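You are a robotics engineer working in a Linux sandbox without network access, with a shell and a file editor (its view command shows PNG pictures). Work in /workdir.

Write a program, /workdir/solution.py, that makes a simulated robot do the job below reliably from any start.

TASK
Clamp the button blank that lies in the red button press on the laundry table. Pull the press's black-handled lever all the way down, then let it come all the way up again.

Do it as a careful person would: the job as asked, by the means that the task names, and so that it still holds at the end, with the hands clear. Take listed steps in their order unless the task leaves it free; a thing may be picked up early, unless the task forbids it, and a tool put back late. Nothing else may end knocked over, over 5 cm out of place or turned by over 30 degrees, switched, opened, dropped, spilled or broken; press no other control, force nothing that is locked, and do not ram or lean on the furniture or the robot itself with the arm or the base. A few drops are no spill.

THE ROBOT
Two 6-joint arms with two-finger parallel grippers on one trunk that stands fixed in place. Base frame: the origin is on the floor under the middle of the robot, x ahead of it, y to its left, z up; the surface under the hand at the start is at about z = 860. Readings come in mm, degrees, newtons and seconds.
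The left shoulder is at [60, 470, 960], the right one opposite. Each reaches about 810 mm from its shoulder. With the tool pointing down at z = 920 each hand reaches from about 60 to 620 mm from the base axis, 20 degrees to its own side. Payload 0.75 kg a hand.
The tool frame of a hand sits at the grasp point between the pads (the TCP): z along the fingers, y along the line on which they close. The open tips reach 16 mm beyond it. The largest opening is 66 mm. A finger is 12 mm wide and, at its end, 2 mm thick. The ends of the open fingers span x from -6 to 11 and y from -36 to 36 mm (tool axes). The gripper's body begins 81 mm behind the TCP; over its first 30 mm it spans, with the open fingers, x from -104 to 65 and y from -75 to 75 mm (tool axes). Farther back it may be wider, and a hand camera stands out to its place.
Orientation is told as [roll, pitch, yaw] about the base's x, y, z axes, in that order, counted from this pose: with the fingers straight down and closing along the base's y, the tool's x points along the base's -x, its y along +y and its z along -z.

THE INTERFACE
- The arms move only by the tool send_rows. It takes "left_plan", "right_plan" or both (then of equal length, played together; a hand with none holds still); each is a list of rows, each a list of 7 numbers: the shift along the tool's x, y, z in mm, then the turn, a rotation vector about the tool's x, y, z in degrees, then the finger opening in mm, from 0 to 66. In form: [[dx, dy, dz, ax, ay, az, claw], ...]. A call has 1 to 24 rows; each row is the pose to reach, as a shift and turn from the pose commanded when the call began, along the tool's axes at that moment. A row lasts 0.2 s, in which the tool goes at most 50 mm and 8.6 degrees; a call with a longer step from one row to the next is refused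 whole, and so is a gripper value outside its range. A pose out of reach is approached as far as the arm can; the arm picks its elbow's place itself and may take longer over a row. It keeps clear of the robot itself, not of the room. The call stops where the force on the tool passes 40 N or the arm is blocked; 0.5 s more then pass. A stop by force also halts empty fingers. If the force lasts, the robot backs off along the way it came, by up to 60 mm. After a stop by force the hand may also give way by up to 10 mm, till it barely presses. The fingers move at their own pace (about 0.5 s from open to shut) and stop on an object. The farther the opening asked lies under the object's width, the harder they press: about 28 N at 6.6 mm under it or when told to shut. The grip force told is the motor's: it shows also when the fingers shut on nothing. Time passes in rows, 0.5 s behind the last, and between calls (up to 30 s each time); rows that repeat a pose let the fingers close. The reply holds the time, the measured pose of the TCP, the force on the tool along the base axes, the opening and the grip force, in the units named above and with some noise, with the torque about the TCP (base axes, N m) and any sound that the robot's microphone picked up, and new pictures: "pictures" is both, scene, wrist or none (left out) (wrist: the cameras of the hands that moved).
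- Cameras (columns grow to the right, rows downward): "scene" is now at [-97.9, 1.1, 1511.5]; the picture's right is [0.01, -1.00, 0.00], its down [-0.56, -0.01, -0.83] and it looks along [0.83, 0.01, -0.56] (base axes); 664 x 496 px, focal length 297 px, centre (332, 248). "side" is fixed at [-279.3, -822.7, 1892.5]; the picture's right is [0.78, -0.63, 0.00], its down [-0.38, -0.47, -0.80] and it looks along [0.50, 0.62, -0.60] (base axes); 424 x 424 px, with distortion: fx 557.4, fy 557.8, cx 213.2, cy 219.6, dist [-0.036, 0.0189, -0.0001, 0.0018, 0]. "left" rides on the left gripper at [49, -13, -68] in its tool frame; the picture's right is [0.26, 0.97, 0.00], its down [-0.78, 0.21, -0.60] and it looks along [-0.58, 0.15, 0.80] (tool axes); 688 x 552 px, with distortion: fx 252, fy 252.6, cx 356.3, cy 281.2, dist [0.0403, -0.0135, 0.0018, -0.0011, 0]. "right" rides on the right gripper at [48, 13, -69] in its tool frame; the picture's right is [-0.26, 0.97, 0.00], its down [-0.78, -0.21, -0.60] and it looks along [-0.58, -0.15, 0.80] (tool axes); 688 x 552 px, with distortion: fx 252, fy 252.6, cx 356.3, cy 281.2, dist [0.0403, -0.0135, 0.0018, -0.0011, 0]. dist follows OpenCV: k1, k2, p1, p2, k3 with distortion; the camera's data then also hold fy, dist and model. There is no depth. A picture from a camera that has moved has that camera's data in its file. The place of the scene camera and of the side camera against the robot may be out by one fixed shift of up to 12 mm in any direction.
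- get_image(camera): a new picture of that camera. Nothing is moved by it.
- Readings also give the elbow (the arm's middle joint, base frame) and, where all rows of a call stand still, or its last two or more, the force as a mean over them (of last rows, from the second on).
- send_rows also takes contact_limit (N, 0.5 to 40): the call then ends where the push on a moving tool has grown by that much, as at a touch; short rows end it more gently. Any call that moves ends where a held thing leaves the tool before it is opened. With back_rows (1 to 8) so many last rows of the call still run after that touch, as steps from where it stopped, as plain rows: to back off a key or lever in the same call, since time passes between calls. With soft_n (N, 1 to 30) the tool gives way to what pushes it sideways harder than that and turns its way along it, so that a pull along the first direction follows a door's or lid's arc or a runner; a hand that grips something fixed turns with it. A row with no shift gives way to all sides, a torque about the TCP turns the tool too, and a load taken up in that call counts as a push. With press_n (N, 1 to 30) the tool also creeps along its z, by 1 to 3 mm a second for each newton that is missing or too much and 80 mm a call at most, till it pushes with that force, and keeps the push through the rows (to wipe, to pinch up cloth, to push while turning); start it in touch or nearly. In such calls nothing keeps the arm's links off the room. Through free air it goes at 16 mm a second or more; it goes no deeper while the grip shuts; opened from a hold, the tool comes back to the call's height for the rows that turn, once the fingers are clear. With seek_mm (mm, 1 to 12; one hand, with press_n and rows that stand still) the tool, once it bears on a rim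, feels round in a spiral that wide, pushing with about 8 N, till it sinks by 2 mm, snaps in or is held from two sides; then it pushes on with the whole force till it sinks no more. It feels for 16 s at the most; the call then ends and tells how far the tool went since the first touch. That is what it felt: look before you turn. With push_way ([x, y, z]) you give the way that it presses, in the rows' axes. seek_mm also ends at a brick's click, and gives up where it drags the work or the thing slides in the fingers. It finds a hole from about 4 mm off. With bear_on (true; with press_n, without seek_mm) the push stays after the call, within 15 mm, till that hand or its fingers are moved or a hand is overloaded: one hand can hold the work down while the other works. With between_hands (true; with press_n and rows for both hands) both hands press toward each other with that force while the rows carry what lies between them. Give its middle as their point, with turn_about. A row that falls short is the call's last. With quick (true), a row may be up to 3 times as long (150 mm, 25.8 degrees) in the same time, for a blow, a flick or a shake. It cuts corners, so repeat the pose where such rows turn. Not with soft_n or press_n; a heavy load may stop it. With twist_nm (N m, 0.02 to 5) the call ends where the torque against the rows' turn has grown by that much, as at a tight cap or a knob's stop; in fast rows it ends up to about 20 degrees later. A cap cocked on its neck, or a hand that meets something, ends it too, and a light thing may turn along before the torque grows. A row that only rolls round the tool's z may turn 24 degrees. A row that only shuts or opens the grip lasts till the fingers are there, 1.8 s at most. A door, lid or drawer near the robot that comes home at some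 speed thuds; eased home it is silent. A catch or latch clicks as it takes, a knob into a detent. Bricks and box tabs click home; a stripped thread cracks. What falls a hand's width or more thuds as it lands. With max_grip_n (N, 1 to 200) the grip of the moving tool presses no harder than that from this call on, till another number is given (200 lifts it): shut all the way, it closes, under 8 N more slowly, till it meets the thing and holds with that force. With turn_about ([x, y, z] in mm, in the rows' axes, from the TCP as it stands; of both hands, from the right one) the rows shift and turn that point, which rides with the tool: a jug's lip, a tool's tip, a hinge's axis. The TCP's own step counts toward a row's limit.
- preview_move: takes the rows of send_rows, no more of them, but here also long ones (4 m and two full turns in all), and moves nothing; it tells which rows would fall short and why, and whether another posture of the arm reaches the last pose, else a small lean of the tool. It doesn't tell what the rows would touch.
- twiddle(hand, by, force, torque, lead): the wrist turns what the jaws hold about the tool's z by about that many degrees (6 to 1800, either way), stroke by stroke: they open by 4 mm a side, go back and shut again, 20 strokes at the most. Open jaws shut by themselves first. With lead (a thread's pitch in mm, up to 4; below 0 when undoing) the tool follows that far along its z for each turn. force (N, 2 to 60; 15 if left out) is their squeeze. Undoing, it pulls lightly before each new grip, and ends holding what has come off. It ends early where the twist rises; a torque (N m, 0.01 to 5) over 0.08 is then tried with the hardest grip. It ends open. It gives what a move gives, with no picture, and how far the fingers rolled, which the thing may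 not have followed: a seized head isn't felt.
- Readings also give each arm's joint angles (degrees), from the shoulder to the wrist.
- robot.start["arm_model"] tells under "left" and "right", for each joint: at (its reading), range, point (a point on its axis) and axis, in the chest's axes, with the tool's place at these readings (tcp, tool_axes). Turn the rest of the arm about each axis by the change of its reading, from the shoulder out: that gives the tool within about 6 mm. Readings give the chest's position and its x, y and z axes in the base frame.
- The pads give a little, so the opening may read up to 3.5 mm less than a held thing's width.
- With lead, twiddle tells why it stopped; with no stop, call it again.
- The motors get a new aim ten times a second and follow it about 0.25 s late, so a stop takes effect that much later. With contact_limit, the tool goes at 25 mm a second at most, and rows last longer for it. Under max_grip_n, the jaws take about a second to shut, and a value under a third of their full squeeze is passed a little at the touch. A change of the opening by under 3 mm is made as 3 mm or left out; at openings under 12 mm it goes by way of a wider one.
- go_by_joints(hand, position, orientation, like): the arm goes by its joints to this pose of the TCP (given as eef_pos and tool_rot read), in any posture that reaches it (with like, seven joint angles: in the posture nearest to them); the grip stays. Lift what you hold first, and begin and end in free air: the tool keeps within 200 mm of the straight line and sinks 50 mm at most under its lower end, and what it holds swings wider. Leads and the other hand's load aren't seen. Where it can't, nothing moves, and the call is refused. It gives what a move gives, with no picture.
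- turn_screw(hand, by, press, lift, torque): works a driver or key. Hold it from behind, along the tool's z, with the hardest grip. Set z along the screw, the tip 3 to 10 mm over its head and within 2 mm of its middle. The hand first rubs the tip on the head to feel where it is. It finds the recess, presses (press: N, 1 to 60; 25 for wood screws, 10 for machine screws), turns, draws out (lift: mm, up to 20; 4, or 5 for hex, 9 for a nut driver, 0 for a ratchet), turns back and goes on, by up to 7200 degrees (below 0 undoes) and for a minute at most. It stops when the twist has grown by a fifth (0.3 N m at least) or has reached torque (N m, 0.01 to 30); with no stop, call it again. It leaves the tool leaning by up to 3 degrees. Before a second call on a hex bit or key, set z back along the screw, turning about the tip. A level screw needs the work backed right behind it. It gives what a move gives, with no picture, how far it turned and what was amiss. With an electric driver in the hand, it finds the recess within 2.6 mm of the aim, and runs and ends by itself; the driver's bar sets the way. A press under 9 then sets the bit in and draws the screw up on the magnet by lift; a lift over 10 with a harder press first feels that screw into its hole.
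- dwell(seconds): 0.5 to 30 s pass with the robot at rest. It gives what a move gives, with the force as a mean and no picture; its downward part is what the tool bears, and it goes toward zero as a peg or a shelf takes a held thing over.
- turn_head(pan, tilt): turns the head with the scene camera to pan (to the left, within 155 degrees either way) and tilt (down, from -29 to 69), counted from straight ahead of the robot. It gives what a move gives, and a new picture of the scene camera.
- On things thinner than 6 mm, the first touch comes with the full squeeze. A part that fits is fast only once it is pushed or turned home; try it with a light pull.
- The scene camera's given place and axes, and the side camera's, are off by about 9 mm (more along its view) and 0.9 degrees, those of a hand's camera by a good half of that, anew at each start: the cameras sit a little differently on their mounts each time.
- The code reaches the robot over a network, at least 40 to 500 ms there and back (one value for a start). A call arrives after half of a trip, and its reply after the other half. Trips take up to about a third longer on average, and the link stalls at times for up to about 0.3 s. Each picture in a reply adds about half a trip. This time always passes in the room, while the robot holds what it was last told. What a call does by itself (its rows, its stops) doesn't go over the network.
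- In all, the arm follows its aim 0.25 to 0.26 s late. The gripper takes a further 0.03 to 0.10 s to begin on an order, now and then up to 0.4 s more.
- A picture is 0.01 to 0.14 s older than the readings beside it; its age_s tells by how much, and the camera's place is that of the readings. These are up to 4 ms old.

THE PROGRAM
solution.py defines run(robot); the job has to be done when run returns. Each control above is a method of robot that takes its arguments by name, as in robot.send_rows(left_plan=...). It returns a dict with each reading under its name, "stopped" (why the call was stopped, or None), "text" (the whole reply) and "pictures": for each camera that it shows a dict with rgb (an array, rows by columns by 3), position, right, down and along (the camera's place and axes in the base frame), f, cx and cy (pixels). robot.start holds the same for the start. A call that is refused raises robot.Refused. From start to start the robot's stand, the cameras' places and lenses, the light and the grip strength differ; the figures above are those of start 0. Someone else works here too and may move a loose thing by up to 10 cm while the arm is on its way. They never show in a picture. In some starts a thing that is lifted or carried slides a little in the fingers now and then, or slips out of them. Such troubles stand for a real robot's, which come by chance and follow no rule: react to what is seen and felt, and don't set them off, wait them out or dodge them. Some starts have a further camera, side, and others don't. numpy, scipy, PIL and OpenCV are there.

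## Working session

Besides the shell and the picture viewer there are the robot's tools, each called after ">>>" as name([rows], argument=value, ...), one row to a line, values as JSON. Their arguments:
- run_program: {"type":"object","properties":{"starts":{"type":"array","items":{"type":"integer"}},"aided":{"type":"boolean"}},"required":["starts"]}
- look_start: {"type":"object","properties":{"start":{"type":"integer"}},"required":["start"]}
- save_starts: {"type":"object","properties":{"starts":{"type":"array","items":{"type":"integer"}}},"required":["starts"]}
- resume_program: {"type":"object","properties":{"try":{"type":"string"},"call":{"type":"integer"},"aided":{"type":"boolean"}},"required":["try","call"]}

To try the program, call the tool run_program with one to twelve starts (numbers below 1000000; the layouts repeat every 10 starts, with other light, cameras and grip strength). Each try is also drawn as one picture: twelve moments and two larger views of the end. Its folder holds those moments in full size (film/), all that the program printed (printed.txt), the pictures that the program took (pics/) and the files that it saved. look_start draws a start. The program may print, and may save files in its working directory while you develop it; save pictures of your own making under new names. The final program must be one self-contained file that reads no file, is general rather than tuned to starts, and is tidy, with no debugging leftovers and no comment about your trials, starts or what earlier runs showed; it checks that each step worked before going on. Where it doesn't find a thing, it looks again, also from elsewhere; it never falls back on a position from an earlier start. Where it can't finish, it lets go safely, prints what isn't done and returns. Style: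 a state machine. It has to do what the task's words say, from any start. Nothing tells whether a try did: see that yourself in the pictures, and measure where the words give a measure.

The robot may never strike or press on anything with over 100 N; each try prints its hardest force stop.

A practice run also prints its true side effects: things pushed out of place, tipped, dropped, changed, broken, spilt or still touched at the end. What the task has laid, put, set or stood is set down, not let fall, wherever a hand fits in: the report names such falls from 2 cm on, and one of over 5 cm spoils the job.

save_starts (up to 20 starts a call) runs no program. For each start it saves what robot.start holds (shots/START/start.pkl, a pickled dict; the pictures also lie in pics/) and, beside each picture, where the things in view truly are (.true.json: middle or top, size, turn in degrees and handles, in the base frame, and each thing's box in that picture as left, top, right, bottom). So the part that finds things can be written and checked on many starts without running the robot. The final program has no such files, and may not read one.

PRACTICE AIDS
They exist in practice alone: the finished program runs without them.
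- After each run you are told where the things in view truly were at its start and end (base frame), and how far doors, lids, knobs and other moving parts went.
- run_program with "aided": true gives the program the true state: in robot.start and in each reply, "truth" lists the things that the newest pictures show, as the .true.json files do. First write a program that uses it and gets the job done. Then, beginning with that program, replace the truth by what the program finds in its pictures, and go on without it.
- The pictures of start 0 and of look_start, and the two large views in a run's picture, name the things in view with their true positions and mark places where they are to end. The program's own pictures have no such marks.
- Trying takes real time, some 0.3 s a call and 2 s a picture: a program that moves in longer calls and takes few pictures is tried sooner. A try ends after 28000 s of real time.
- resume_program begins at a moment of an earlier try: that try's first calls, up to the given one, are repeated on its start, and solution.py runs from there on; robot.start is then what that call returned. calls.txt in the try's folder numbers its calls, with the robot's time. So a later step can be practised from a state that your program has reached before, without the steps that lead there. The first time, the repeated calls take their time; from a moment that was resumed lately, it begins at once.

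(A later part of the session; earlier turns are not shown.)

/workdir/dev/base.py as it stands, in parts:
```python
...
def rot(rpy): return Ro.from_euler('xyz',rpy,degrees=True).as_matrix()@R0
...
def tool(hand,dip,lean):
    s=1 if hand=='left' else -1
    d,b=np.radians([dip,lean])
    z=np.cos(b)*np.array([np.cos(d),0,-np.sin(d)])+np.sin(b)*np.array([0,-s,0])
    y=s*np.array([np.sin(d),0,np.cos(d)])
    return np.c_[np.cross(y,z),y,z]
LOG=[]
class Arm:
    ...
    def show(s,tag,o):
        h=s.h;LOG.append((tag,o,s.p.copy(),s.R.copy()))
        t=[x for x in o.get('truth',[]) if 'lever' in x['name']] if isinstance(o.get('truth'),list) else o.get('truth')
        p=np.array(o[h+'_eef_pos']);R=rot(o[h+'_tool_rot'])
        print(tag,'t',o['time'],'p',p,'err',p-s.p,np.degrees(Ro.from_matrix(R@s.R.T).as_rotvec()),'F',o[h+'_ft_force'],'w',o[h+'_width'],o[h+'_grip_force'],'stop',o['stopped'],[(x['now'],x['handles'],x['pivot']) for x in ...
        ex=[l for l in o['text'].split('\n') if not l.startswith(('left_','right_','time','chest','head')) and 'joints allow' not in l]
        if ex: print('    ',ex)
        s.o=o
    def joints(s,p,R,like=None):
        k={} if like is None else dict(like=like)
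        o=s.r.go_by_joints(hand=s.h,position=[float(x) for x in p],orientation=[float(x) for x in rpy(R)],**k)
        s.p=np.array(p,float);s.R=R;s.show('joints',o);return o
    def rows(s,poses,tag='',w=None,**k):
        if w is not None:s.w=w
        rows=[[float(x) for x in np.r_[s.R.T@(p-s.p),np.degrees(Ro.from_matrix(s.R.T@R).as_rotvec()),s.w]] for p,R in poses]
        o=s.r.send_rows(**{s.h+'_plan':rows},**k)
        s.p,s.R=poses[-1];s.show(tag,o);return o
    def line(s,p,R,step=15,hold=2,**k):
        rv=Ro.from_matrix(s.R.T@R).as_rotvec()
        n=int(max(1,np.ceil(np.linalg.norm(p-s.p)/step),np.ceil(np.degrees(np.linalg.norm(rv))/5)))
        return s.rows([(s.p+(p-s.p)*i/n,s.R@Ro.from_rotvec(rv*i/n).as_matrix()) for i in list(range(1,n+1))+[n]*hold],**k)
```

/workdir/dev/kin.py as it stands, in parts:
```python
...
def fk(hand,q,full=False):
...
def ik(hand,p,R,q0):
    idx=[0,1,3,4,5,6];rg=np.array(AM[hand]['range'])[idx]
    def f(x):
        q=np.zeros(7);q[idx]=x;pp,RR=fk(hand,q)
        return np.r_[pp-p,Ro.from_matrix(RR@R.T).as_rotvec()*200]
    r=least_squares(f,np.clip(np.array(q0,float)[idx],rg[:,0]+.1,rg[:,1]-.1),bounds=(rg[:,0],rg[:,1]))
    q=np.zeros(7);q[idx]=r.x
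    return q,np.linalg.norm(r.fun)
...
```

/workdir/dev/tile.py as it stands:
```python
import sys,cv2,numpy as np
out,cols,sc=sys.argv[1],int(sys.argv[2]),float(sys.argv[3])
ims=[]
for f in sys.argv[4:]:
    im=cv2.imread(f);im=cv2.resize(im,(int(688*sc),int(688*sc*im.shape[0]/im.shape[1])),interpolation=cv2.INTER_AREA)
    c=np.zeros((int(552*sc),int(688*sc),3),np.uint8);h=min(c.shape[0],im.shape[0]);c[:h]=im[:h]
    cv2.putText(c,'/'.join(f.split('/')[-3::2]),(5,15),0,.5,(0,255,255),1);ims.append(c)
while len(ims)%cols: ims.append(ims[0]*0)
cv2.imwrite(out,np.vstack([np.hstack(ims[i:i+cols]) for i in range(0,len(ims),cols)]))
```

```bash
cd /workdir; cat > dev/an.py <<'E'
import sys,pickle,numpy as np
sys.path.insert(0,'dev')
from kin import *
from base import rot
np.set_printoptions(precision=1,suppress=True,linewidth=220)
idx=[0,1,3,4,5,6]
def jac(hand,q):
    p,R,P,A=fk(hand,q,True)
    return np.array([np.r_[np.cross(A[i],(p-P[i])/1000),A[i]] for i in idx]).T
if __name__=='__main__':
  for run in sys.argv[1:]:
    L=pickle.load(open(f'runs/{run}/log.pkl','rb'))
    hand='left' if L[0][2][1]>0 else 'right'
    print(run,hand)
    for tag,o,p,R in L:
        q=np.array(o[hand+'_joint angles']);qc,e=ik(hand,p,R,q)
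        qm,_=ik(hand,np.array(o[hand+'_eef_pos']),rot(o[hand+'_tool_rot']),q)
        W=np.r_[o[hand+'_ft_force'],o[hand+'_torque']]
        tau=jac(hand,q).T@W
        lv=[x for x in o.get('truth',[]) if 'lever' in x['name']]
        print(f'{tag:7s}',lv[0]['now'] if lv else None,'q',q[idx],'dq',(qm-qc)[idx],'tau',tau,'F',W[:3],'T',np.array2string(W[3:],precision=2),o[hand+'_width'], (np.array(o[hand+'_eef_pos'])-lv[0]['handles'][0]) if lv else '')
E
python dev/an.py 003_start0 003_start2 003_start1
```

```text
003_start0 left
joints  -55.0 q [ 61.2  10.7  77.7 -33.4  59.  -25.7] dq [-0.3  0.2  0.7  0.6  0.4 -0. ] tau [-2.5  1.2  5.1  0.5  3.8  0.1] F [-6.7 15.  -6.5] T [0.17 0.27 0.21] 66.0 [-41.3  18.8  32.7]
at      -55.0 q [ 57.9  17.6  74.5 -33.2  53.8 -27. ] dq [ 0.1  0.1  0.9  0.   0.3 -0.1] tau [-1.1  1.1  5.1  0.6  3.7 -0. ] F [-10.5  14.3  -5.2] T [0.28 0.08 0.22] 66.0 [-2.6  1.9 -2.1]
shut    -54.7 q [ 57.8  17.9  74.  -33.3  53.5 -27.4] dq [ 0.   0.3  0.5 -0.  -0.  -0.4] tau [ 0.1 -2.2 -1.7 -0.2 -0.2 -0.1] F [ 0.4 -0.7  4.9] T [ 0.28  0.45 -0.04] 19.7 [ 0.   0.3 -0.5]
d45     -46.0 q [ 61.5  15.4  83.3 -44.5  48.7 -16.2] dq [-0.   0.5 -0.9 -0.2  0.6 -1.6] tau [ 0.8 -5.7 -6.9 -1.7 -2.3 -0.2] F [ 5.8 -9.5 13.1] T [0.39 0.08 0.09] 19.4 [-0.6 -1.  -0.6]
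d35     -36.3 q [ 65.   14.3  91.7 -56.5  45.7  -3.1] dq [-0.   0.4 -0.8 -0.2  0.2 -1.7] tau [ 1.8 -4.8 -6.7 -1.8 -2.1 -0.3] F [  4.5 -11.5  11.8] T [0.5  0.03 0.12] 19.2 [-0.5 -2.4 -1.5]
d25     -29.6 q [ 67.5  14.4  97.9 -69.3  44.5  10. ] dq [-0.4 -0.3 -1.1 -0.5 -0.4 -2.6] tau [-0.2 -5.1 -6.8 -2.5 -0.8 -0.4] F [ 7.3 -9.7 12.1] T [ 0.58 -0.18  0.18] 19.2 [-2.1 -2.9 -0.6]
d15     -21.8 q [ 70.   16.2 103.1 -82.4  46.3  24. ] dq [-0.2 -1.  -0.9 -1.7 -0.1 -2.2] tau [-0.3 -7.7 -8.4 -3.3 -0.2 -0.4] F [ 8.1 -8.8 16.1] T [ 0.23 -0.15 -0.45] 19.2 [-2.2 -3.9 -1.4]
d5      -15.5 q [ 71.8  19.  106.5 -92.9  49.8  35.6] dq [ 0.  -2.2 -1.  -1.7  0.6 -2.7] tau [  0.3 -11.4  -7.7  -3.4   2.3  -0.6] F [-0.3  0.5 22.7] T [ 0.36 -0.52 -0.29] 19.4 [-2.6 -4.8 -2.1]
d0      -10.4 q [ 72.5  21.1 108.  -97.5  51.7  41.9] dq [ 0.2 -2.6 -0.5 -1.5  0.5 -1.8] tau [  0.8 -12.4  -7.8  -3.3   2.9  -0.4] F [-2.4  1.5 24.6] T [ 0.19 -0.43 -0.22] 21.4 [-2.7 -5.2 -1.3]
push0   -7.2 q [ 72.6  22.4 108.1 -98.1  52.2  43.2] dq [ 0.3 -2.5 -0.7 -1.1  0.9 -2.3] tau [  0.5 -12.4  -5.2  -2.4   3.8  -0.4] F [-7.5  9.9 24.8] T [ 0.23 -0.47 -0.23] 22.8 [-0.8 -5.5 -1.2]
push1   -4.9 q [ 72.6  23.4 108.2 -99.2  52.5  45. ] dq [ 0.3 -2.7 -0.7 -1.   1.  -2.4] tau [  1.1 -13.3  -6.9  -3.    3.7  -0.4] F [-6.   5.6 26.6] T [ 0.23 -0.53 -0.19] 24.2 [ 0.6 -5.9 -0.8]
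push2   -1.9 q [  72.6   24.5  108.4 -100.2   52.8   46.6] dq [ 0.3 -2.7 -0.7 -1.   1.2 -2.3] tau [  0.4 -13.   -5.4  -2.5   4.2  -0.5] F [-7.4 10.  26.2] T [ 0.26 -0.58 -0.22] 25.9 [ 0.9 -6.  -0.8]
push3   0.0 q [  72.5   25.5  108.5 -101.4   53.1   48.1] dq [ 0.3 -3.  -0.8 -1.1  1.2 -2.6] tau [  0.4 -14.5  -5.6  -2.6   4.9  -0.5] F [-8.8 12.  29.5] T [ 0.31 -0.6  -0.23] 27.1 [ 1.7 -6.8 -0.5]
push4   0.0 q [  72.4   25.9  108.5 -102.9   53.6   49.7] dq [ 0.2 -3.9 -0.7 -1.7  1.4 -2.6] tau [ -0.  -17.   -7.   -3.    5.8  -0.5] F [-8.5 13.  34.2] T [ 0.28 -0.64 -0.2 ] 27.6 [ 2.9 -7.6 -0.7]
push5   -8.6 q [  72.5   24.2  108.1 -104.5   54.8   48.4] dq [ 0.2 -6.9 -1.1 -2.2  2.3 -5.5] tau [-1.  -8.2 -2.4 -1.1  3.3 -0.4] F [-4.9 10.7 16.2] T [ 0.27 -0.42 -0.12] 21.1 [  3.  -10.4  -2.9]
u0      -4.2 q [ 72.2  23.2 107.9 -97.5  51.5  44.4] dq [-0.  -0.5 -0.5 -1.6  0.3  0.7] tau [ 0.3 -8.6 -6.5 -3.2  2.8 -0.5] F [ 0.6 -2.6 16.4] T [ 0.19 -1.55  0.26] 25.9 [ 2.  -4.5 -1.1]
u25     -24.8 q [ 67.7  14.8  99.6 -70.2  43.4  13.5] dq [-0.2  0.2  0.5 -1.4 -1.5  0.9] tau [ 0.8 -4.5 -4.3 -2.1  0.  -0.4] F [ 0.2 -3.5  8.7] T [ 0.28 -1.14  0.19] 21.1 [ 0.8 -2.8 -1.8]
u40     -37.6 q [ 63.1  13.9  90.3 -49.7  44.3  -8.5] dq [-0.2 -0.2  1.6  0.6 -2.1 -0.4] tau [ 0.  -3.2  1.1 -0.2  1.2 -0.5] F [-7.4 11.6  3.9] T [ 0.04 -0.11 -0.78] 18.7 [ 1.8 -1.  -3.4]
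u55     -52.3 q [ 57.4  17.2  76.7 -32.3  50.8 -26.9] dq [-0.4 -0.4  2.1  1.4 -1.8 -0.8] tau [ 0.2 -3.4  1.9  0.   2.4 -0.4] F [-11.7  14.3   2.6] T [ 0.11 -0.05 -0.48] 18.5 [ 4.3  0.9 -5.9]
open    -55.0 q [ 57.4  17.2  76.7 -32.6  50.5 -27.1] dq [-0.4 -0.4  2.2  1.  -2.1 -0.9] tau [ 1.  -1.7 -3.9 -0.4 -2.   0.1] F [ 5.7 -9.9  5.7] T [0.2  0.24 0.24] 65.8 [-2.1  0.6 -9.3]
back    -55.0 q [ 62.    8.   82.7 -33.8  56.5 -25. ] dq [-1.5  0.5  5.7  0.4 -5.7  0.6] tau [ 1.5  0.4 -4.4 -0.5 -3.6 -0. ] F [  9.2 -15.5   3.8] T [-0.25 -0.09 -0.22] 65.8 [-54.4  23.6  25.5]
003_start2 right
joints  -55.0 q [ 63.2  16.4  69.9 -33.9  61.9 -25.2] dq [-0.2  0.2  1.1  0.3  0.3  0.3] tau [-2.2  2.1  5.9  0.7  4.3  0. ] F [ -8.1 -16.9  -8.5] T [-0.21  0.15 -0.17] 66.0 [-41.6 -18.4  31.1]
at      -55.0 q [ 59.9  23.5  65.6 -33.   57.7 -27. ] dq [ 0.2  0.3  0.8  0.3  0.6 -0.1] tau [-1.4  1.8  6.1  0.7  4.6 -0. ] F [-12.2 -18.1  -6.7] T [-0.36  0.15 -0.23] 66.0 [-3.2 -1.3 -4. ]
shut    -54.6 q [ 59.8  23.5  65.5 -33.3  57.2 -26.2] dq [ 0.1  0.3  0.9 -0.1 -0.   0.8] tau [-1.4 -1.   2.2  0.4  2.5  0.3] F [ -6.8 -11.5  -0.8] T [ 0.05  0.31 -0.21] 20.1 [-0.3 -0.8 -2.7]
d45     -47.0 q [ 63.   20.4  76.  -44.2  50.9 -15.3] dq [-0.3  0.4 -0.6 -0.5 -0.1 -0. ] tau [ 1.7 -7.  -8.7 -1.7 -3.4  0.2] F [ 6.8 14.4 15.4] T [-0.11  0.1  -0.33] 19.8 [ 0.   0.1 -2.1]
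d35     -38.0 q [ 66.2  19.1  84.3 -55.7  47.8  -2.7] dq [-0.4  0.2 -0.7 -0.8 -0.3  0.2] tau [-0.4 -4.8 -5.4 -1.6 -1.8  0.1] F [5.8 5.9 8.8] T [ 0.45 -0.2   0.31] 19.8 [-0.1  0.6 -2.7]
d25     -30.1 q [ 68.8  19.2  90.8 -67.5  46.9  10. ] dq [-0.6 -0.4 -0.8 -1.  -0.3  0. ] tau [-0.7 -5.9 -7.3 -2.3 -1.4  0. ] F [ 8.6 10.  12.4] T [-0.03  0.16 -0.02] 19.8 [ 0.3  0.2 -2.7]
d15     -22.5 q [ 70.9  20.8  95.5 -78.6  48.1  22.4] dq [-0.6 -1.  -1.1 -0.9  0.2 -0.3] tau [-0.9 -8.3 -8.4 -2.9 -0.4  0.1] F [ 7.9  8.1 16. ] T [0.16 0.08 0.21] 19.5 [ 0.2  1.6 -2.9]
d5      -15.5 q [ 72.6  23.2  99.3 -89.3  50.7  33.4] dq [-0.5 -2.2 -0.7 -1.4  0.4 -0.9] tau [ -1.6 -11.6  -6.5  -2.6   2.5  -0.1] F [ 0.3 -5.8 21.4] T [ 0.09 -0.12  0.35] 19.8 [ 0.7  2.  -3.1]
d0      -12.4 q [ 73.2  24.9 100.6 -94.1  52.7  38.2] dq [-0.3 -2.9 -0.5 -1.7  0.8 -1.1] tau [ -1.9 -13.7  -5.8  -2.5   4.2  -0.2] F [ -3.7 -12.7  25.3] T [-0.01 -0.41  0.24] 19.8 [ 0.6  1.5 -2.3]
push0   -11.4 q [ 73.4  25.4 100.7 -94.9  53.1  38.9] dq [-0.1 -3.5 -0.7 -1.3  1.2 -2.2] tau [ -0.  -15.7  -7.9  -3.5   4.2  -0.5] F [-5.3 -8.6 29.6] T [-0.27 -0.61  0.14] 19.8 [ 1.3  1.9 -2.9]
push1   -9.0 q [ 73.4  26.4 100.8 -96.1  53.2  39.9] dq [-0.1 -3.5 -0.9 -1.6  1.2 -2.9] tau [  0.1 -15.5  -7.1  -3.4   4.5  -0.6] F [ -6.7 -10.5  29.4] T [-0.34 -0.72  0.18] 20.7 [ 2.6  3.  -2.2]
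push2   -6.1 q [ 73.4  27.6 100.8 -97.2  53.3  41.3] dq [-0.1 -3.5 -0.9 -1.6  1.3 -3.1] tau [  0.5 -16.2  -7.9  -3.7   4.4  -0.6] F [-6.2 -8.8 30.9] T [-0.4 -0.7  0.3] 21.9 [ 3.3  3.2 -2.4]
push3   -3.7 q [ 73.5  28.5 100.9 -98.1  53.6  42.8] dq [ 0.  -3.7 -0.9 -1.6  1.4 -3.2] tau [ -0.  -17.6  -8.   -3.7   5.3  -0.7] F [ -7.1 -11.5  33.7] T [-0.43 -0.81  0.18] 23.1 [ 3.1  3.9 -1.4]
push4   -0.9 q [ 73.5  29.6 101.  -99.   53.8  44.3] dq [-0.  -3.8 -0.9 -1.6  1.4 -3.2] tau [  0.  -17.4  -7.1  -3.4   5.6  -0.7] F [ -8.5 -13.6  33.6] T [-0.43 -0.87  0.2 ] 24.6 [ 4.4  3.6 -1.3]
push5   -10.3 q [  73.3   27.9  100.6 -101.2   55.1   44.2] dq [-0.2 -6.7 -1.3 -2.9  2.5 -4.7] tau [-1.5 -8.4 -2.8 -1.2  3.1 -0.3] F [ -3.2 -10.1  15.7] T [-0.2  -0.25  0.12] 18.9 [ 5.5  5.3 -3.5]
u0      -6.3 q [ 73.   27.1 100.3 -95.4  51.8  38.7] dq [-0.4 -0.7 -0.8 -2.9 -0.1 -0.7] tau [-2.8 -9.5 -7.5 -4.1  2.8 -0.8] F [ 8.9  3.  17.2] T [-0.24 -1.64  0.39] 22.8 [ 4.2  3.6 -1.7]
u25     -25.4 q [ 68.8  20.1  91.6 -67.1  45.4   9.7] dq [-0.6  0.5  0.1 -0.7 -1.8 -0.2] tau [-1.5 -5.6 -4.7 -2.4 -0.2 -0.3] F [4.8 0.7 9.5] T [ 0.24 -0.88  0.48] 19.8 [ 3.9  2.3 -4.6]
u40     -36.5 q [ 64.8  19.7  82.5 -48.1  47.3  -8.5] dq [-0.2  0.4  1.6  1.1 -2.1  0.7] tau [-1.3 -1.9  0.8  0.   1.1  0. ] F [-3.1 -8.9  1.7] T [0.31 0.01 0.31] 18.9 [ 4.6  1.6 -6.3]
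u55     -51.4 q [ 59.5  23.1  68.2 -31.7  54.2 -25.7] dq [-0.2 -0.   2.2  1.8 -1.9  0.7] tau [-0.  -2.3  2.3  0.4  2.4  0. ] F [-11.1 -14.5   0.1] T [ 0.34 -0.12  0.2 ] 18.3 [ 5.7  0.9 -8.9]
open    -55.0 q [ 59.4  23.1  68.2 -31.9  54.2 -25.4] dq [-0.3 -0.   2.1  1.8 -2.   0.7] tau [-0.3  0.2  0.1 -0.1 -0.2  0. ] F [ 0.7 -0.5 -0.9] T [ 0.26 -0.17  0.17] 65.7 [ -2.    0.4 -14.4]
back    -55.0 q [ 63.8  16.3  70.1 -31.8  63.6 -25.9] dq [-1.6  3.2  0.8  2.6 -1.2 -0.6] tau [ 1.1  0.4 -4.2 -0.4 -3.9  0. ] F [ 9.9 16.3  3.8] T [ 0.3  -0.05  0.21] 65.7 [-51.2 -19.1  23.9]
003_start1 right
joints  -55.0 q [ 57.7  22.   61.2 -29.9  61.5 -32.2] dq [-0.1  0.1  1.1  0.3  0.3  0.4] tau [-1.5  1.3  5.4  0.7  4.5  0.1] F [-11.9 -17.2  -7.1] T [-0.18  0.31 -0.2 ] 66.1 [-42.2 -18.   31.5]
at      -55.0 q [ 54.9  30.2  54.8 -28.8  58.4 -34.2] dq [ 0.2  0.2  1.1 -0.1  0.2  0.5] tau [-1.6  1.9  5.9  0.4  4.9  0. ] F [-14.2 -18.7  -6.9] T [-0.32  0.15 -0.26] 66.1 [-2.4 -0.8 -3.7]
shut    -54.3 q [ 54.8  30.5  54.1 -29.   58.5 -34.5] dq [ 0.   0.5  0.4 -0.2  0.2  0.2] tau [-2.1 -1.7  3.2  0.1  3.7 -0. ] F [-12.7 -19.3  -1.8] T [0.21 0.09 0.25] 20.0 [ 1.6 -0.5 -0.8]
d45     -45.3 q [ 57.9  26.   67.3 -39.3  50.3 -24.1] dq [-0.1  0.6 -0.9 -0.2  0.4 -1. ] tau [ 1.8 -6.  -7.6 -1.4 -3.6 -0.1] F [ 8.6 14.5 13.1] T [-0.27  0.1  -0.1 ] 20.0 [ 2.2  0.5 -0.4]
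d35     -34.6 q [ 60.9  23.8  77.8 -51.7  44.9 -10.3] dq [-0.1  0.5 -0.4 -0.6 -0.3 -0.1] tau [ 1.4 -5.5 -7.7 -1.6 -3.   0.1] F [ 8.7 15.  11.7] T [-0.13  0.05 -0.3 ] 19.7 [ 3.2  1.7 -0.3]
d25     -27.0 q [ 63.2  23.4  84.9 -65.   42.8   2.9] dq [-0.3  0.3 -1.  -0.7 -0.3 -1.2] tau [ 0.7 -4.8 -7.7 -2.2 -2.3 -0.1] F [10.3 15.4 10.5] T [-0.26 -0.09 -0.24] 19.7 [2.5 3.1 0.5]
d15     -21.1 q [ 65.   23.8  90.8 -79.2  42.6  16.6] dq [-0.6 -1.1 -0.7 -1.8 -0.6 -1.7] tau [-1.  -7.7 -9.3 -3.2 -1.1 -0.3] F [12.6 12.3 14.6] T [-0.05 -0.25  0.36] 19.7 [2.4 4.2 1.2]
d5      -15.4 q [ 66.5  25.8  94.5 -91.4  45.4  28.9] dq [-0.4 -2.3 -0.9 -1.9  0.2 -2.6] tau [ -0.2 -12.3  -9.9  -3.9   1.4  -0.5] F [ 4.8  5.3 22.1] T [-0.28 -0.63  0.13] 19.7 [2.4 5.5 2.5]
d0      -12.0 q [ 67.3  27.5  95.6 -96.6  47.9  34. ] dq [-0.  -2.8 -0.9 -1.9  1.1 -3. ] tau [  0.7 -13.8  -8.7  -3.7   3.   -0.6] F [-2.6 -0.8 24.4] T [-0.44 -1.04 -0.26] 20.0 [1.8 6.1 2.9]
push0   -9.6 q [ 67.3  28.2  96.  -97.6  47.9  35.5] dq [ 0.  -3.1 -0.9 -1.5  0.9 -3.4] tau [  0.9 -15.5  -7.8  -3.4   3.7  -0.7] F [-7.4 -7.7 27.5] T [-0.45 -0.81  0.16] 21.2 [3.2 6.9 2.9]
push1   -6.8 q [ 67.4  29.1  96.2 -98.7  48.1  37.1] dq [ 0.2 -3.3 -0.8 -1.5  1.  -3.4] tau [  0.4 -16.5  -8.1  -3.5   4.1  -0.6] F [-7.3 -9.1 29.3] T [-0.37 -0.79  0.24] 22.3 [3.4 7.  3. ]
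push2   -4.1 q [  67.4   30.1   96.4 -100.    48.3   38.9] dq [ 0.2 -3.4 -0.8 -1.6  1.1 -3.4] tau [  0.5 -16.6  -7.8  -3.4   4.4  -0.7] F [-8.3 -9.9 29.6] T [-0.44 -0.85  0.16] 23.8 [3.4 6.8 4.3]
push3   -1.7 q [  67.5   31.    96.5 -101.1   48.5   40.4] dq [ 0.2 -3.6 -0.8 -1.7  1.1 -3.4] tau [  1.1 -16.6  -8.1  -3.5   4.3  -0.7] F [-8.2 -8.3 29.7] T [-0.44 -0.9   0.17] 24.9 [3.6 7.5 4.5]
push4   0.0 q [  67.5   31.7   96.6 -102.4   48.8   42.3] dq [ 0.2 -3.9 -0.8 -2.   1.2 -3. ] tau [  0.7 -17.9  -8.1  -3.4   4.8  -0.7] F [ -9.2 -11.   32.3] T [-0.43 -0.65  0.28] 25.8 [4.1 7.6 4.6]
push5   -10.2 q [  67.3   29.8   96.2 -104.6   50.1   41.8] dq [ 0.  -7.  -1.1 -3.1  2.1 -5.3] tau [-1.2 -8.2 -2.9 -1.3  2.7 -0.4] F [-3.9 -9.4 14.4] T [-0.25 -0.23  0.28] 19.4 [4.7 7.7 1.7]
u0      -4.6 q [ 67.1  29.5  95.7 -97.4  46.6  36.3] dq [-0.1 -0.8 -0.8 -2.7 -0.2 -0.6] tau [-1.9 -9.7 -7.2 -3.7  2.8 -1. ] F [ 5.6  1.6 16.8] T [-0.51 -1.7   0.12] 24.4 [4.1 6.8 3.7]
u25     -22.9 q [ 63.2  23.6  86.3 -64.8  41.2   3.4] dq [-0.2  0.5  0.3 -0.5 -1.7 -0.8] tau [-0.5 -4.7 -3.1 -2.  -0.3 -0.7] F [ 1.3 -2.1  7.4] T [-0.05 -0.87  0.9 ] 21.8 [5.  3.5 0.3]
u40     -36.9 q [ 59.2  24.   75.1 -43.4  45.1 -17.3] dq [-0.3  0.   1.6  1.5 -2.1 -0.5] tau [-0.2 -3.   1.3 -0.2  1.6 -0.4] F [ -8.8 -12.2   2.9] T [-0.02 -0.22  0.46] 19.1 [ 4.8  1.7 -3.6]
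u55     -51.9 q [ 54.3  29.2  58.  -27.2  54.8 -34.1] dq [-0.5 -0.7  2.9  2.1 -2.4 -0.2] tau [ 0.  -2.7  2.5  0.2  3.1 -0.2] F [-14.6 -16.6   0.3] T [ 0.06 -0.13  0.3 ] 18.8 [ 5.9  0.5 -7.2]
open    -55.0 q [ 54.3  29.2  57.9 -27.   55.2 -34.3] dq [-0.5 -0.6  2.7  2.1 -1.9 -0.3] tau [-1.6  2.8  5.2  0.3  3.3 -0. ] F [ -9.4 -14.3  -8. ] T [ 0.17 -0.28  0.11] 65.5 [ -1.1  -0.3 -12.2]
back    -55.0 q [ 58.   21.   63.7 -27.9  61.7 -32. ] dq [-1.5  2.4  2.4  2.7 -2.3  0.2] tau [ 1.8 -0.1 -5.2 -0.3 -4.7 -0. ] F [12.8 19.4  5.4] T [ 0.25 -0.16  0.18] 65.5 [-51.3 -19.7  20.4]
```

```bash
cd /workdir; cp solution.py dev/explore2.py; cp dev/base.py solution.py; sed -i "s/^        print(tag,/        if 0:print(tag,/; s/if ex: print('    ',ex)/if ex: print(tag,ex)/" solution.py; cp solution.py dev/base.py; cat >> solution.py <<'E'
def run(robot):
    t=[x for x in robot.start['truth'] if 'lever' in x['name']][0]
    piv=np.array(t['pivot']);hand='left' if piv[1]>0 else 'right';s=1 if hand=='left' else -1
    a=Arm(robot,hand)
    H=lambda d:piv+175*np.array([-np.cos(np.radians(d)),0,np.sin(np.radians(d))])
    R=tool(hand,52,15)
    a.joints(H(55)-R[:,2]*130+[0,s*50,0],R,like=[59,20,0,60,-30,70,-30])
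    robot.get_image(camera=hand)
    a.line(H(55)-R[:,2]*70+[0,0,6],R,step=15,tag='pre',pictures='wrist')
    a.line(H(55)+R[:,2]*5+[0,0,6],R,step=8,tag='at',pictures='wrist')
    a.rows([(a.p,a.R)]*4,w=0,tag='shut')
    for d in (45,35,25,15,5,0):
        R=tool(hand,max(5,d-3),15)
        o=a.line(H(d)+R[:,2]*5,R,step=6,tag=f'd{d}')
    for k in range(9):
        z=a.o[hand+'_eef_pos'][2]
        o=a.line(a.p-[0,0,7],a.R,step=3,tag=f'push{k}',pictures='wrist')
        if o['stopped'] or z-o[hand+'_eef_pos'][2]<1.5:break
    robot.get_image(camera='side');robot.get_image(camera='scene')
    if o['stopped']: a.p=np.array(o[hand+'_eef_pos']);a.R=rot(o[hand+'_tool_rot'])
    for d in (0,15,30,45,55):
        R=tool(hand,max(5,d-3),15)
        o=a.line(H(d)+R[:,2]*5+[0,0,d/55*8],R,step=6,tag=f'u{d}')
    a.rows([(a.p,a.R)]*4,w=66,tag='open')
    a.line(H(55)-R[:,2]*90+[0,0,8],R,pictures='both',tag='back')
    if hand=='left':
        R=tool(hand,0,15)
        a.line(np.array([400,250,1100.]),a.R,step=30,w=20)
        a.line(np.array([400,250,970.]),R,step=30,w=20,tag='level')
        for k in range(14):
            o=a.line(a.p-[0,0,6],R,step=3,tag=f'low{k}')
            if o[hand+'_ft_force'][2]>15: break
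        robot.get_image(camera='side');robot.get_image(camera='scene')
        a.line(a.p+[0,0,100],R)
    pickle.dump(LOG,open('log.pkl','wb'))
E
```

```text
(no output)
```

>>> run_program(starts=[2,0], aided=true)

```text
start 2: the program ran to its end; ended at 46 s after 25 calls; force stops 0; side effects: none; picture: runs/004_start2/film.png
truly, at the start (base frame, mm): button press lever middle [469.0, -10.0, 1026.0], turned to -55.0 degrees (shut -55.0, open 0.0); rolled sports sock pair middle [612.0, -547.0, 883.0]; peg arm middle [598.0, -397.0, 865.0], turned to -0.0 degrees (shut 0.0, open 14.0); clothes peg middle [606.0, -399.0, 865.0], turned -82.0 degrees; steel bobbin middle [620.0, 480.0, 869.0], turned -90.0 degrees; steel bobbin middle [620.0, 440.0, 869.0], turned -90.0 degrees
truly, at the end (base frame, mm): button press lever middle [465.0, -12.0, 1026.0], turned to -55.0 degrees (shut -55.0, open 0.0); button blank middle [446.0, -13.0, 892.0], turned 92.0 degrees; button press middle [471.0, -12.0, 894.0], turned -88.0 degrees; button blank middle [630.0, -100.0, 862.0], turned 90.0 degrees; brass bangle middle [610.0, -190.0, 866.0], turned 90.0 degrees; button blank middle [670.0, -100.0, 862.0], turned 90.0 degrees; denim patch middle [633.0, 152.0, 861.0], its own corners [[573.0, 238.0, 862.0], [562.0, 80.0, 862.0], [689.0, 68.0, 863.0], [700.0, 226.0, 861.0]], 100% lying open; steel napkin ring middle [610.0, -275.0, 871.0], turned 90.0 degrees; steel bobbin middle [620.0, 480.0, 869.0], turned -90.0 degrees; steel bobbin middle [620.0, 440.0, 869.0], turned -90.0 degrees
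truly, parts that move: button press lever turns from -55 (shut) to 0 (open) degrees: -55 at the start, -55 to 0 on the way, -55 at the end; peg arm turns from 0 (shut) to 14 (open) degrees: -0 at the start, -0 to -0 on the way, -0 at the end; bobbin winder slider slides from 0 (shut) to 30 (open) mm: 0 at the start, 0 to 0 on the way, 0 at the end; ultrasonic start button slides from 0 (shut) to 4 (open) mm: -0 at the start, -0 to -0 on the way, -0 at the end; sewing machine handwheel turns from 0 (shut) to 360 (open) degrees: 0 at the start, 0 to 0 on the way, 0 at the end
push2 ['heard: thud']

start 0: the program ran to its end; ended at 74 s after 36 calls; force stops 0; side effects: none; picture: runs/004_start0/film.png
truly, at the start (base frame, mm): button press lever middle [469.0, 40.0, 1026.0], turned to -55.0 degrees (shut -55.0, open 0.0); rolled sports sock pair middle [612.0, -497.0, 883.0]; steel bobbin middle [620.0, 490.0, 869.0], turned -90.0 degrees; peg arm middle [598.0, -347.0, 865.0], turned to -0.0 degrees (shut 0.0, open 14.0); steel bobbin middle [620.0, 530.0, 869.0], turned -90.0 degrees; notions tray middle [620.0, 370.0, 880.0], turned -90.0 degrees; clothes peg middle [606.0, -349.0, 865.0], turned -82.0 degrees; coin middle [600.0, -620.0, 861.0], turned 90.0 degrees
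truly, at the end (base frame, mm): button press lever middle [468.0, 41.0, 1026.0], turned to -55.0 degrees (shut -55.0, open 0.0); button blank middle [449.0, 41.0, 892.0], turned 89.0 degrees; notions tray middle [620.0, 370.0, 880.0], turned -90.0 degrees; button press middle [474.0, 41.0, 894.0], turned -91.0 degrees; denim patch middle [633.0, 202.0, 861.0], its own corners [[573.0, 288.0, 862.0], [562.0, 130.0, 862.0], [689.0, 118.0, 863.0], [700.0, 276.0, 861.0]], 100% lying open; steel bobbin middle [620.0, 490.0, 869.0], turned -90.0 degrees; thread spool middle [680.0, 470.0, 887.0], turned 90.0 degrees; steel bobbin middle [620.0, 530.0, 869.0], turned -90.0 degrees; bobbin winder slider middle [772.0, 275.0, 1095.0], slid to 0.0 (shut 0.0, open 30.0); thread drawer middle [523.0, 390.0, 668.0], slid to 0.0 (shut 0.0, open 368.0); thread spool middle [680.0, 515.0, 887.0], turned 90.0 degrees; sewing speed slider middle [782.0, 410.0, 1068.0], slid to 0.0 (shut 0.0, open 30.0); button blank middle [630.0, -50.0, 862.0], turned 90.0 degrees; rolled sports sock pair middle [612.0, -497.0, 883.0]; thread spool middle [680.0, 560.0, 887.0], turned 90.0 degrees; peg arm middle [598.0, -347.0, 865.0], turned to -0.0 degrees (shut 0.0, open 14.0)
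truly, parts that move: button press lever turns from -55 (shut) to 0 (open) degrees: -55 at the start, -55 to 0 on the way, -55 at the end; peg arm turns from 0 (shut) to 14 (open) degrees: -0 at the start, -0 to -0 on the way, -0 at the end; bobbin winder slider slides from 0 (shut) to 30 (open) mm: 0 at the start, 0 to 0 on the way, 0 at the end; sewing machine handwheel turns from 0 (shut) to 360 (open) degrees: 0 at the start, 0 to 0 on the way, 0 at the end; sewing speed slider slides from 0 (shut) to 30 (open) mm: 0 at the start, 0 to 0 on the way, 0 at the end; thread drawer slides from 0 (shut) to 368 (open) mm: 0 at the start, 0 to 0 on the way, 0 at the end
push1 ['heard: thud']
```

```bash
cd /workdir; cat > dev/an2.py <<'E'
import sys,pickle,numpy as np
sys.path.insert(0,'dev')
from base import rot
np.set_printoptions(precision=1,suppress=True,linewidth=220)
for run in sys.argv[1:]:
    L=pickle.load(open(f'runs/{run}/log.pkl','rb'))
    hand='left' if L[0][2][1]>0 else 'right'
    print(run,hand)
    for tag,o,p,R in L:
        lv=[x for x in o.get('truth',[]) if 'lever' in x['name']]
        P=np.array(o[hand+'_eef_pos']);Rm=rot(o[hand+'_tool_rot'])
        print(f'{tag:7s}',(lv[0]['now'],lv[0]['pivot'][:2]) if lv else None,P,'err',P-p,'dip %.1f'%np.degrees(np.arctan2(-Rm[2,2],Rm[0,2])),'F',np.array(o[hand+'_ft_force']),'Ty',o[hand+'_torque'][1],o[hand+'_width'])
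E
python dev/an2.py 004_start2 004_start0; ls runs/004_start0/pics | grep png | tr '\n' ' ';  ls runs/004_start2/pics | grep png | tr '\n' ' '
```

```text
004_start2 right
joints  (-55.0, [535.0, -10.0]) [ 356.9  -95.9 1170.4] err [-0.4 -2.3 -8.9] dip 53.3 F [ -7.1 -13.9 -11.1] Ty 0.3 66.0
pre     (-55.0, [535.0, -10.0]) [ 392.5  -30.4 1129.3] err [ -0.5  -2.3 -10.3] dip 53.3 F [-10.2 -17.8  -9.9] Ty 0.27 66.0
at      (-55.0, [535.0, -10.0]) [ 434.8   -9.1 1072.5] err [ -2.8  -0.4 -10. ] dip 53.2 F [-11.  -15.2  -5.4] Ty 0.16 66.0
shut    (-54.9, [535.0, -10.0]) [ 437.    -7.7 1074.3] err [-0.6  1.  -8.2] dip 52.6 F [-10.5 -17.9  -2.7] Ty 0.02 19.5
d45     (-46.1, [535.0, -10.0]) [ 416.1   -6.3 1058.6] err [1.3 2.4 1.1] dip 41.7 F [ 6.  14.9 14. ] Ty 0.31 19.5
d35     (-37.0, [535.0, -10.0]) [ 397.2   -5.1 1038.8] err [1.5 3.6 4. ] dip 31.5 F [ 6.1 15.2 11.1] Ty 0.28 19.2
d25     (-28.8, [535.0, -10.0]) [ 382.8   -4.7 1018.6] err [1.9 4.  9.5] dip 21.3 F [ 7.4  8.9 11.4] Ty 0.68 19.5
d15     (-19.2, [535.0, -10.0]) [370.3  -4.  992.5] err [-0.4  4.7 11.2] dip 10.9 F [ 3.9 10.6 12.7] Ty 1.09 19.5
d5      (-11.5, [535.0, -10.0]) [364.   -3.5 970.3] err [-1.5  5.2 18.5] dip 3.2 F [ 0.6  7.2 16. ] Ty 0.77 19.5
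d0      (-8.6, [535.0, -10.0]) [363.3  -3.3 961.8] err [-1.5  5.4 25.2] dip 2.6 F [-3.8  1.6 20.8] Ty 0.47 19.2
push0   (-6.3, [535.0, -10.0]) [362.9  -3.3 954.6] err [-1.9  5.4 25. ] dip 2.6 F [-4.9 -2.4 21.9] Ty 0.43 19.2
push1   (-3.7, [535.0, -10.0]) [362.9  -3.5 946.5] err [-1.9  5.2 23.9] dip 2.7 F [-5.3 -2.8 22.3] Ty 0.5 18.9
push2   (-1.9, [535.0, -10.0]) [362.9  -3.5 940.9] err [-1.9  5.2 25.3] dip 2.5 F [-4.9 -5.6 22.2] Ty 0.43 18.9
push3   (0.0, [535.0, -10.0]) [363.3  -3.4 935.1] err [-1.5  5.3 26.5] dip 2.5 F [ -7.4 -14.3  24. ] Ty 0.61 18.9
push4   (0.0, [535.0, -10.0]) [363.5  -3.3 935.2] err [-1.3  5.4 33.6] dip 1.8 F [ -6.7 -16.2  29.6] Ty 0.67 18.9
u0      (-5.1, [535.0, -10.0]) [364.3  -3.3 951.1] err [-0.5  5.4 14.5] dip 2.8 F [ 3.5 10.5 11. ] Ty -0.16 18.6
u15     (-16.3, [534.0, -10.0]) [370.7  -5.9 983.6] err [0.  2.8 0.1] dip 11.3 F [5.4 4.6 3.6] Ty 0.02 18.6
u30     (-30.9, [534.0, -10.0]) [ 388.6   -6.9 1022.2] err [ 0.9  1.8 -4.5] dip 26.3 F [5.1 6.8 2.8] Ty -0.28 18.6
u45     (-46.3, [532.0, -10.0]) [ 416.2  -10.1 1056.2] err [ 1.4 -1.4 -7.9] dip 42.2 F [ -3.6 -12.1  -0.4] Ty -0.19 18.3
u55     (-55.0, [531.0, -10.0]) [ 436.8  -10.7 1070.4] err [ -0.8  -2.  -14.1] dip 53.2 F [-16.3 -26.4  -6.9] Ty -0.45 18.3
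open    (-55.0, [531.0, -10.0]) [ 437.2   -9.8 1073.1] err [ -0.4  -1.1 -11.4] dip 53.0 F [ -8.9 -15.1  -6.9] Ty 0.07 66.0
back    (-55.0, [531.0, -10.0]) [ 385.1  -28.2 1128.3] err [  4.    5.1 -28.6] dip 53.9 F [-1.1 -4.6 -9.8] Ty -0.11 66.0
004_start0 left
joints  (-55.0, [535.0, 40.0]) [ 356.8  126.6 1172.1] err [-0.5  3.  -7.2] dip 52.9 F [-6.1 12.6 -9.3] Ty 0.31 66.0
pre     (-55.0, [535.0, 40.0]) [ 393.    59.8 1131. ] err [ 0.   1.7 -8.6] dip 53.3 F [-8.7 15.8 -7.9] Ty 0.3 66.0
at      (-55.0, [535.0, 40.0]) [ 434.4   39.1 1073.2] err [-3.2  0.4 -9.3] dip 53.1 F [-11.7  14.7  -6.7] Ty 0.12 66.0
shut    (-54.3, [535.0, 40.0]) [ 435.7   37.9 1074.3] err [-1.9 -0.8 -8.2] dip 52.7 F [-8.6 12.5 -0.2] Ty 0.03 18.7
d45     (-45.5, [535.0, 40.0]) [ 414.8   35.7 1058.8] err [-0.  -3.   1.3] dip 41.9 F [  3.7 -11.7  13.9] Ty 0.24 18.7
d35     (-36.4, [535.0, 40.0]) [ 395.    33.6 1038.7] err [-0.7 -5.1  3.9] dip 31.8 F [  2.6 -10.5  11.1] Ty 0.15 18.7
d25     (-27.6, [535.0, 40.0]) [ 379.4   32.1 1016.3] err [-1.5 -6.6  7.2] dip 21.6 F [  6.1 -10.1  12.4] Ty 0.57 18.7
d15     (-17.6, [535.0, 40.0]) [367.2  30.6 988.5] err [-3.5 -8.1  7.2] dip 11.3 F [  2.7 -10.9  11.8] Ty 1.01 18.7
d5      (-9.3, [535.0, 40.0]) [360.8  30.5 964.3] err [-4.7 -8.2 12.5] dip 3.6 F [  1.6 -10.1  13.8] Ty 0.78 18.7
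d0      (-6.0, [535.0, 40.0]) [360.2  30.3 954.2] err [-4.6 -8.4 17.6] dip 3.0 F [-4.4 -0.4 18.8] Ty 0.29 18.5
push0   (-3.8, [535.0, 40.0]) [360.   30.2 947.4] err [-4.8 -8.5 17.8] dip 3.0 F [-3.2 -4.  18.7] Ty 0.39 18.5
push1   (-2.0, [535.0, 40.0]) [360.3  30.5 941.5] err [-4.5 -8.2 18.9] dip 2.8 F [-2.5 -1.5 18.8] Ty 0.37 18.2
push2   (0.0, [535.0, 40.0]) [360.1  30.2 935.4] err [-4.7 -8.5 19.8] dip 2.8 F [-4.7  3.1 20.9] Ty 0.48 18.2
push3   (0.0, [535.0, 40.0]) [360.3  30.1 935.4] err [-4.5 -8.6 26.8] dip 2.2 F [-6.8  7.9 26.8] Ty 0.68 18.2
u0      (-2.3, [535.0, 40.0]) [360.8  30.4 942.4] err [-4.  -8.3  5.8] dip 3.4 F [  2.9 -16.4   7. ] Ty -0.02 18.0
u15     (-14.7, [534.0, 40.0]) [367.1  32.7 979.3] err [-3.6 -6.  -4.2] dip 11.4 F [ 2.  -4.8  1.4] Ty 0.0 17.8
u30     (-29.5, [534.0, 40.0]) [ 385.4   34.5 1019.3] err [-2.3 -4.2 -7.4] dip 26.8 F [ 0.5 -2.7  1.9] Ty -0.16 17.8
u45     (-45.0, [534.0, 41.0]) [ 415.4   39.  1055. ] err [ 0.6  0.3 -9.1] dip 42.1 F [-2.7 10.3  1.4] Ty -0.14 17.8
u55     (-55.0, [534.0, 40.0]) [ 439.    39.9 1071.4] err [  1.4   1.2 -13.1] dip 52.7 F [-5.6  8.6 -1.1] Ty -0.13 17.8
open    (-55.0, [534.0, 40.0]) [ 437.6   39.1 1070.9] err [  0.    0.4 -13.6] dip 53.1 F [-0.3  0.4  0.8] Ty 0.28 66.0
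back    (-55.0, [534.0, 40.0]) [ 384.3   58.6 1132.2] err [  3.2  -4.7 -24.7] dip 54.0 F [ 0.6  1.8 -8. ] Ty -0.08 66.0
        (-55.0, [534.0, 40.0]) [ 402.1  248.4 1088.2] err [  2.1  -1.6 -11.8] dip 53.7 F [11.  -9.7  5. ] Ty 0.26 20.4
level   (-55.0, [534.0, 40.0]) [401.1 251.9 969.2] err [ 1.1  1.9 -0.8] dip 0.5 F [ 1.8 -0.5  8.4] Ty 0.39 20.4
low0    (-55.0, [534.0, 40.0]) [401.1 251.8 963.8] err [ 1.1  1.8 -0.2] dip 0.4 F [ 3.  -1.2  7.9] Ty 0.38 20.4
low1    (-55.0, [534.0, 40.0]) [400.9 252.  957.3] err [ 0.9  2.  -0.7] dip 0.5 F [1.8 0.  8. ] Ty 0.37 20.4
low2    (-55.0, [534.0, 40.0]) [400.1 251.1 950.7] err [ 0.1  1.1 -1.3] dip 0.6 F [-0.6 -0.4  8.2] Ty 0.37 20.4
low3    (-55.0, [534.0, 40.0]) [400.1 251.6 944.3] err [ 0.1  1.6 -1.7] dip 0.6 F [-0.8  1.6  8.5] Ty 0.36 20.4
low4    (-55.0, [534.0, 40.0]) [399.5 252.2 937.4] err [-0.5  2.2 -2.6] dip 0.7 F [-1.   2.   8.6] Ty 0.38 20.4
low5    (-55.0, [534.0, 40.0]) [399.3 252.6 931.5] err [-0.7  2.6 -2.5] dip 0.8 F [-1.8  2.   8.3] Ty 0.37 20.4
low6    (-55.0, [534.0, 40.0]) [398.7 252.  932.9] err [-1.3  2.   4.9] dip -0.4 F [-9.3  5.7 23.1] Ty 2.57 20.4
        (-55.0, [534.0, 40.0]) [ 400.1  250.7 1012.7] err [  0.1   0.7 -15.3] dip 2.1 F [ -0.1  -0.2 -13.5] Ty -0.34 20.4
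000_left.png 000_right.png 000_scene.png 000_side.png 002_left.png 003_left.png 005_left.png 016_left.png 017_left.png 018_left.png 020_left.png 021_side.png 022_scene.png 031_left.png 031_scene.png 043_side.png 045_scene.png 000_left.png 000_right.png 000_scene.png 000_side.png 002_right.png 003_right.png 004_right.png 015_right.png 016_right.png 017_right.png 019_right.png 020_right.png 021_side.png 022_scene.png 031_right.png 031_scene.png 
```

```bash
cd /workdir; A=runs/004_start0/pics; B=runs/004_start2/pics; python dev/tile.py dev/t.png 3 0.9 $A/002_left.png $A/003_left.png $A/020_left.png $B/002_right.png $B/003_right.png $B/021_side.png
```

```text
(no output)
```

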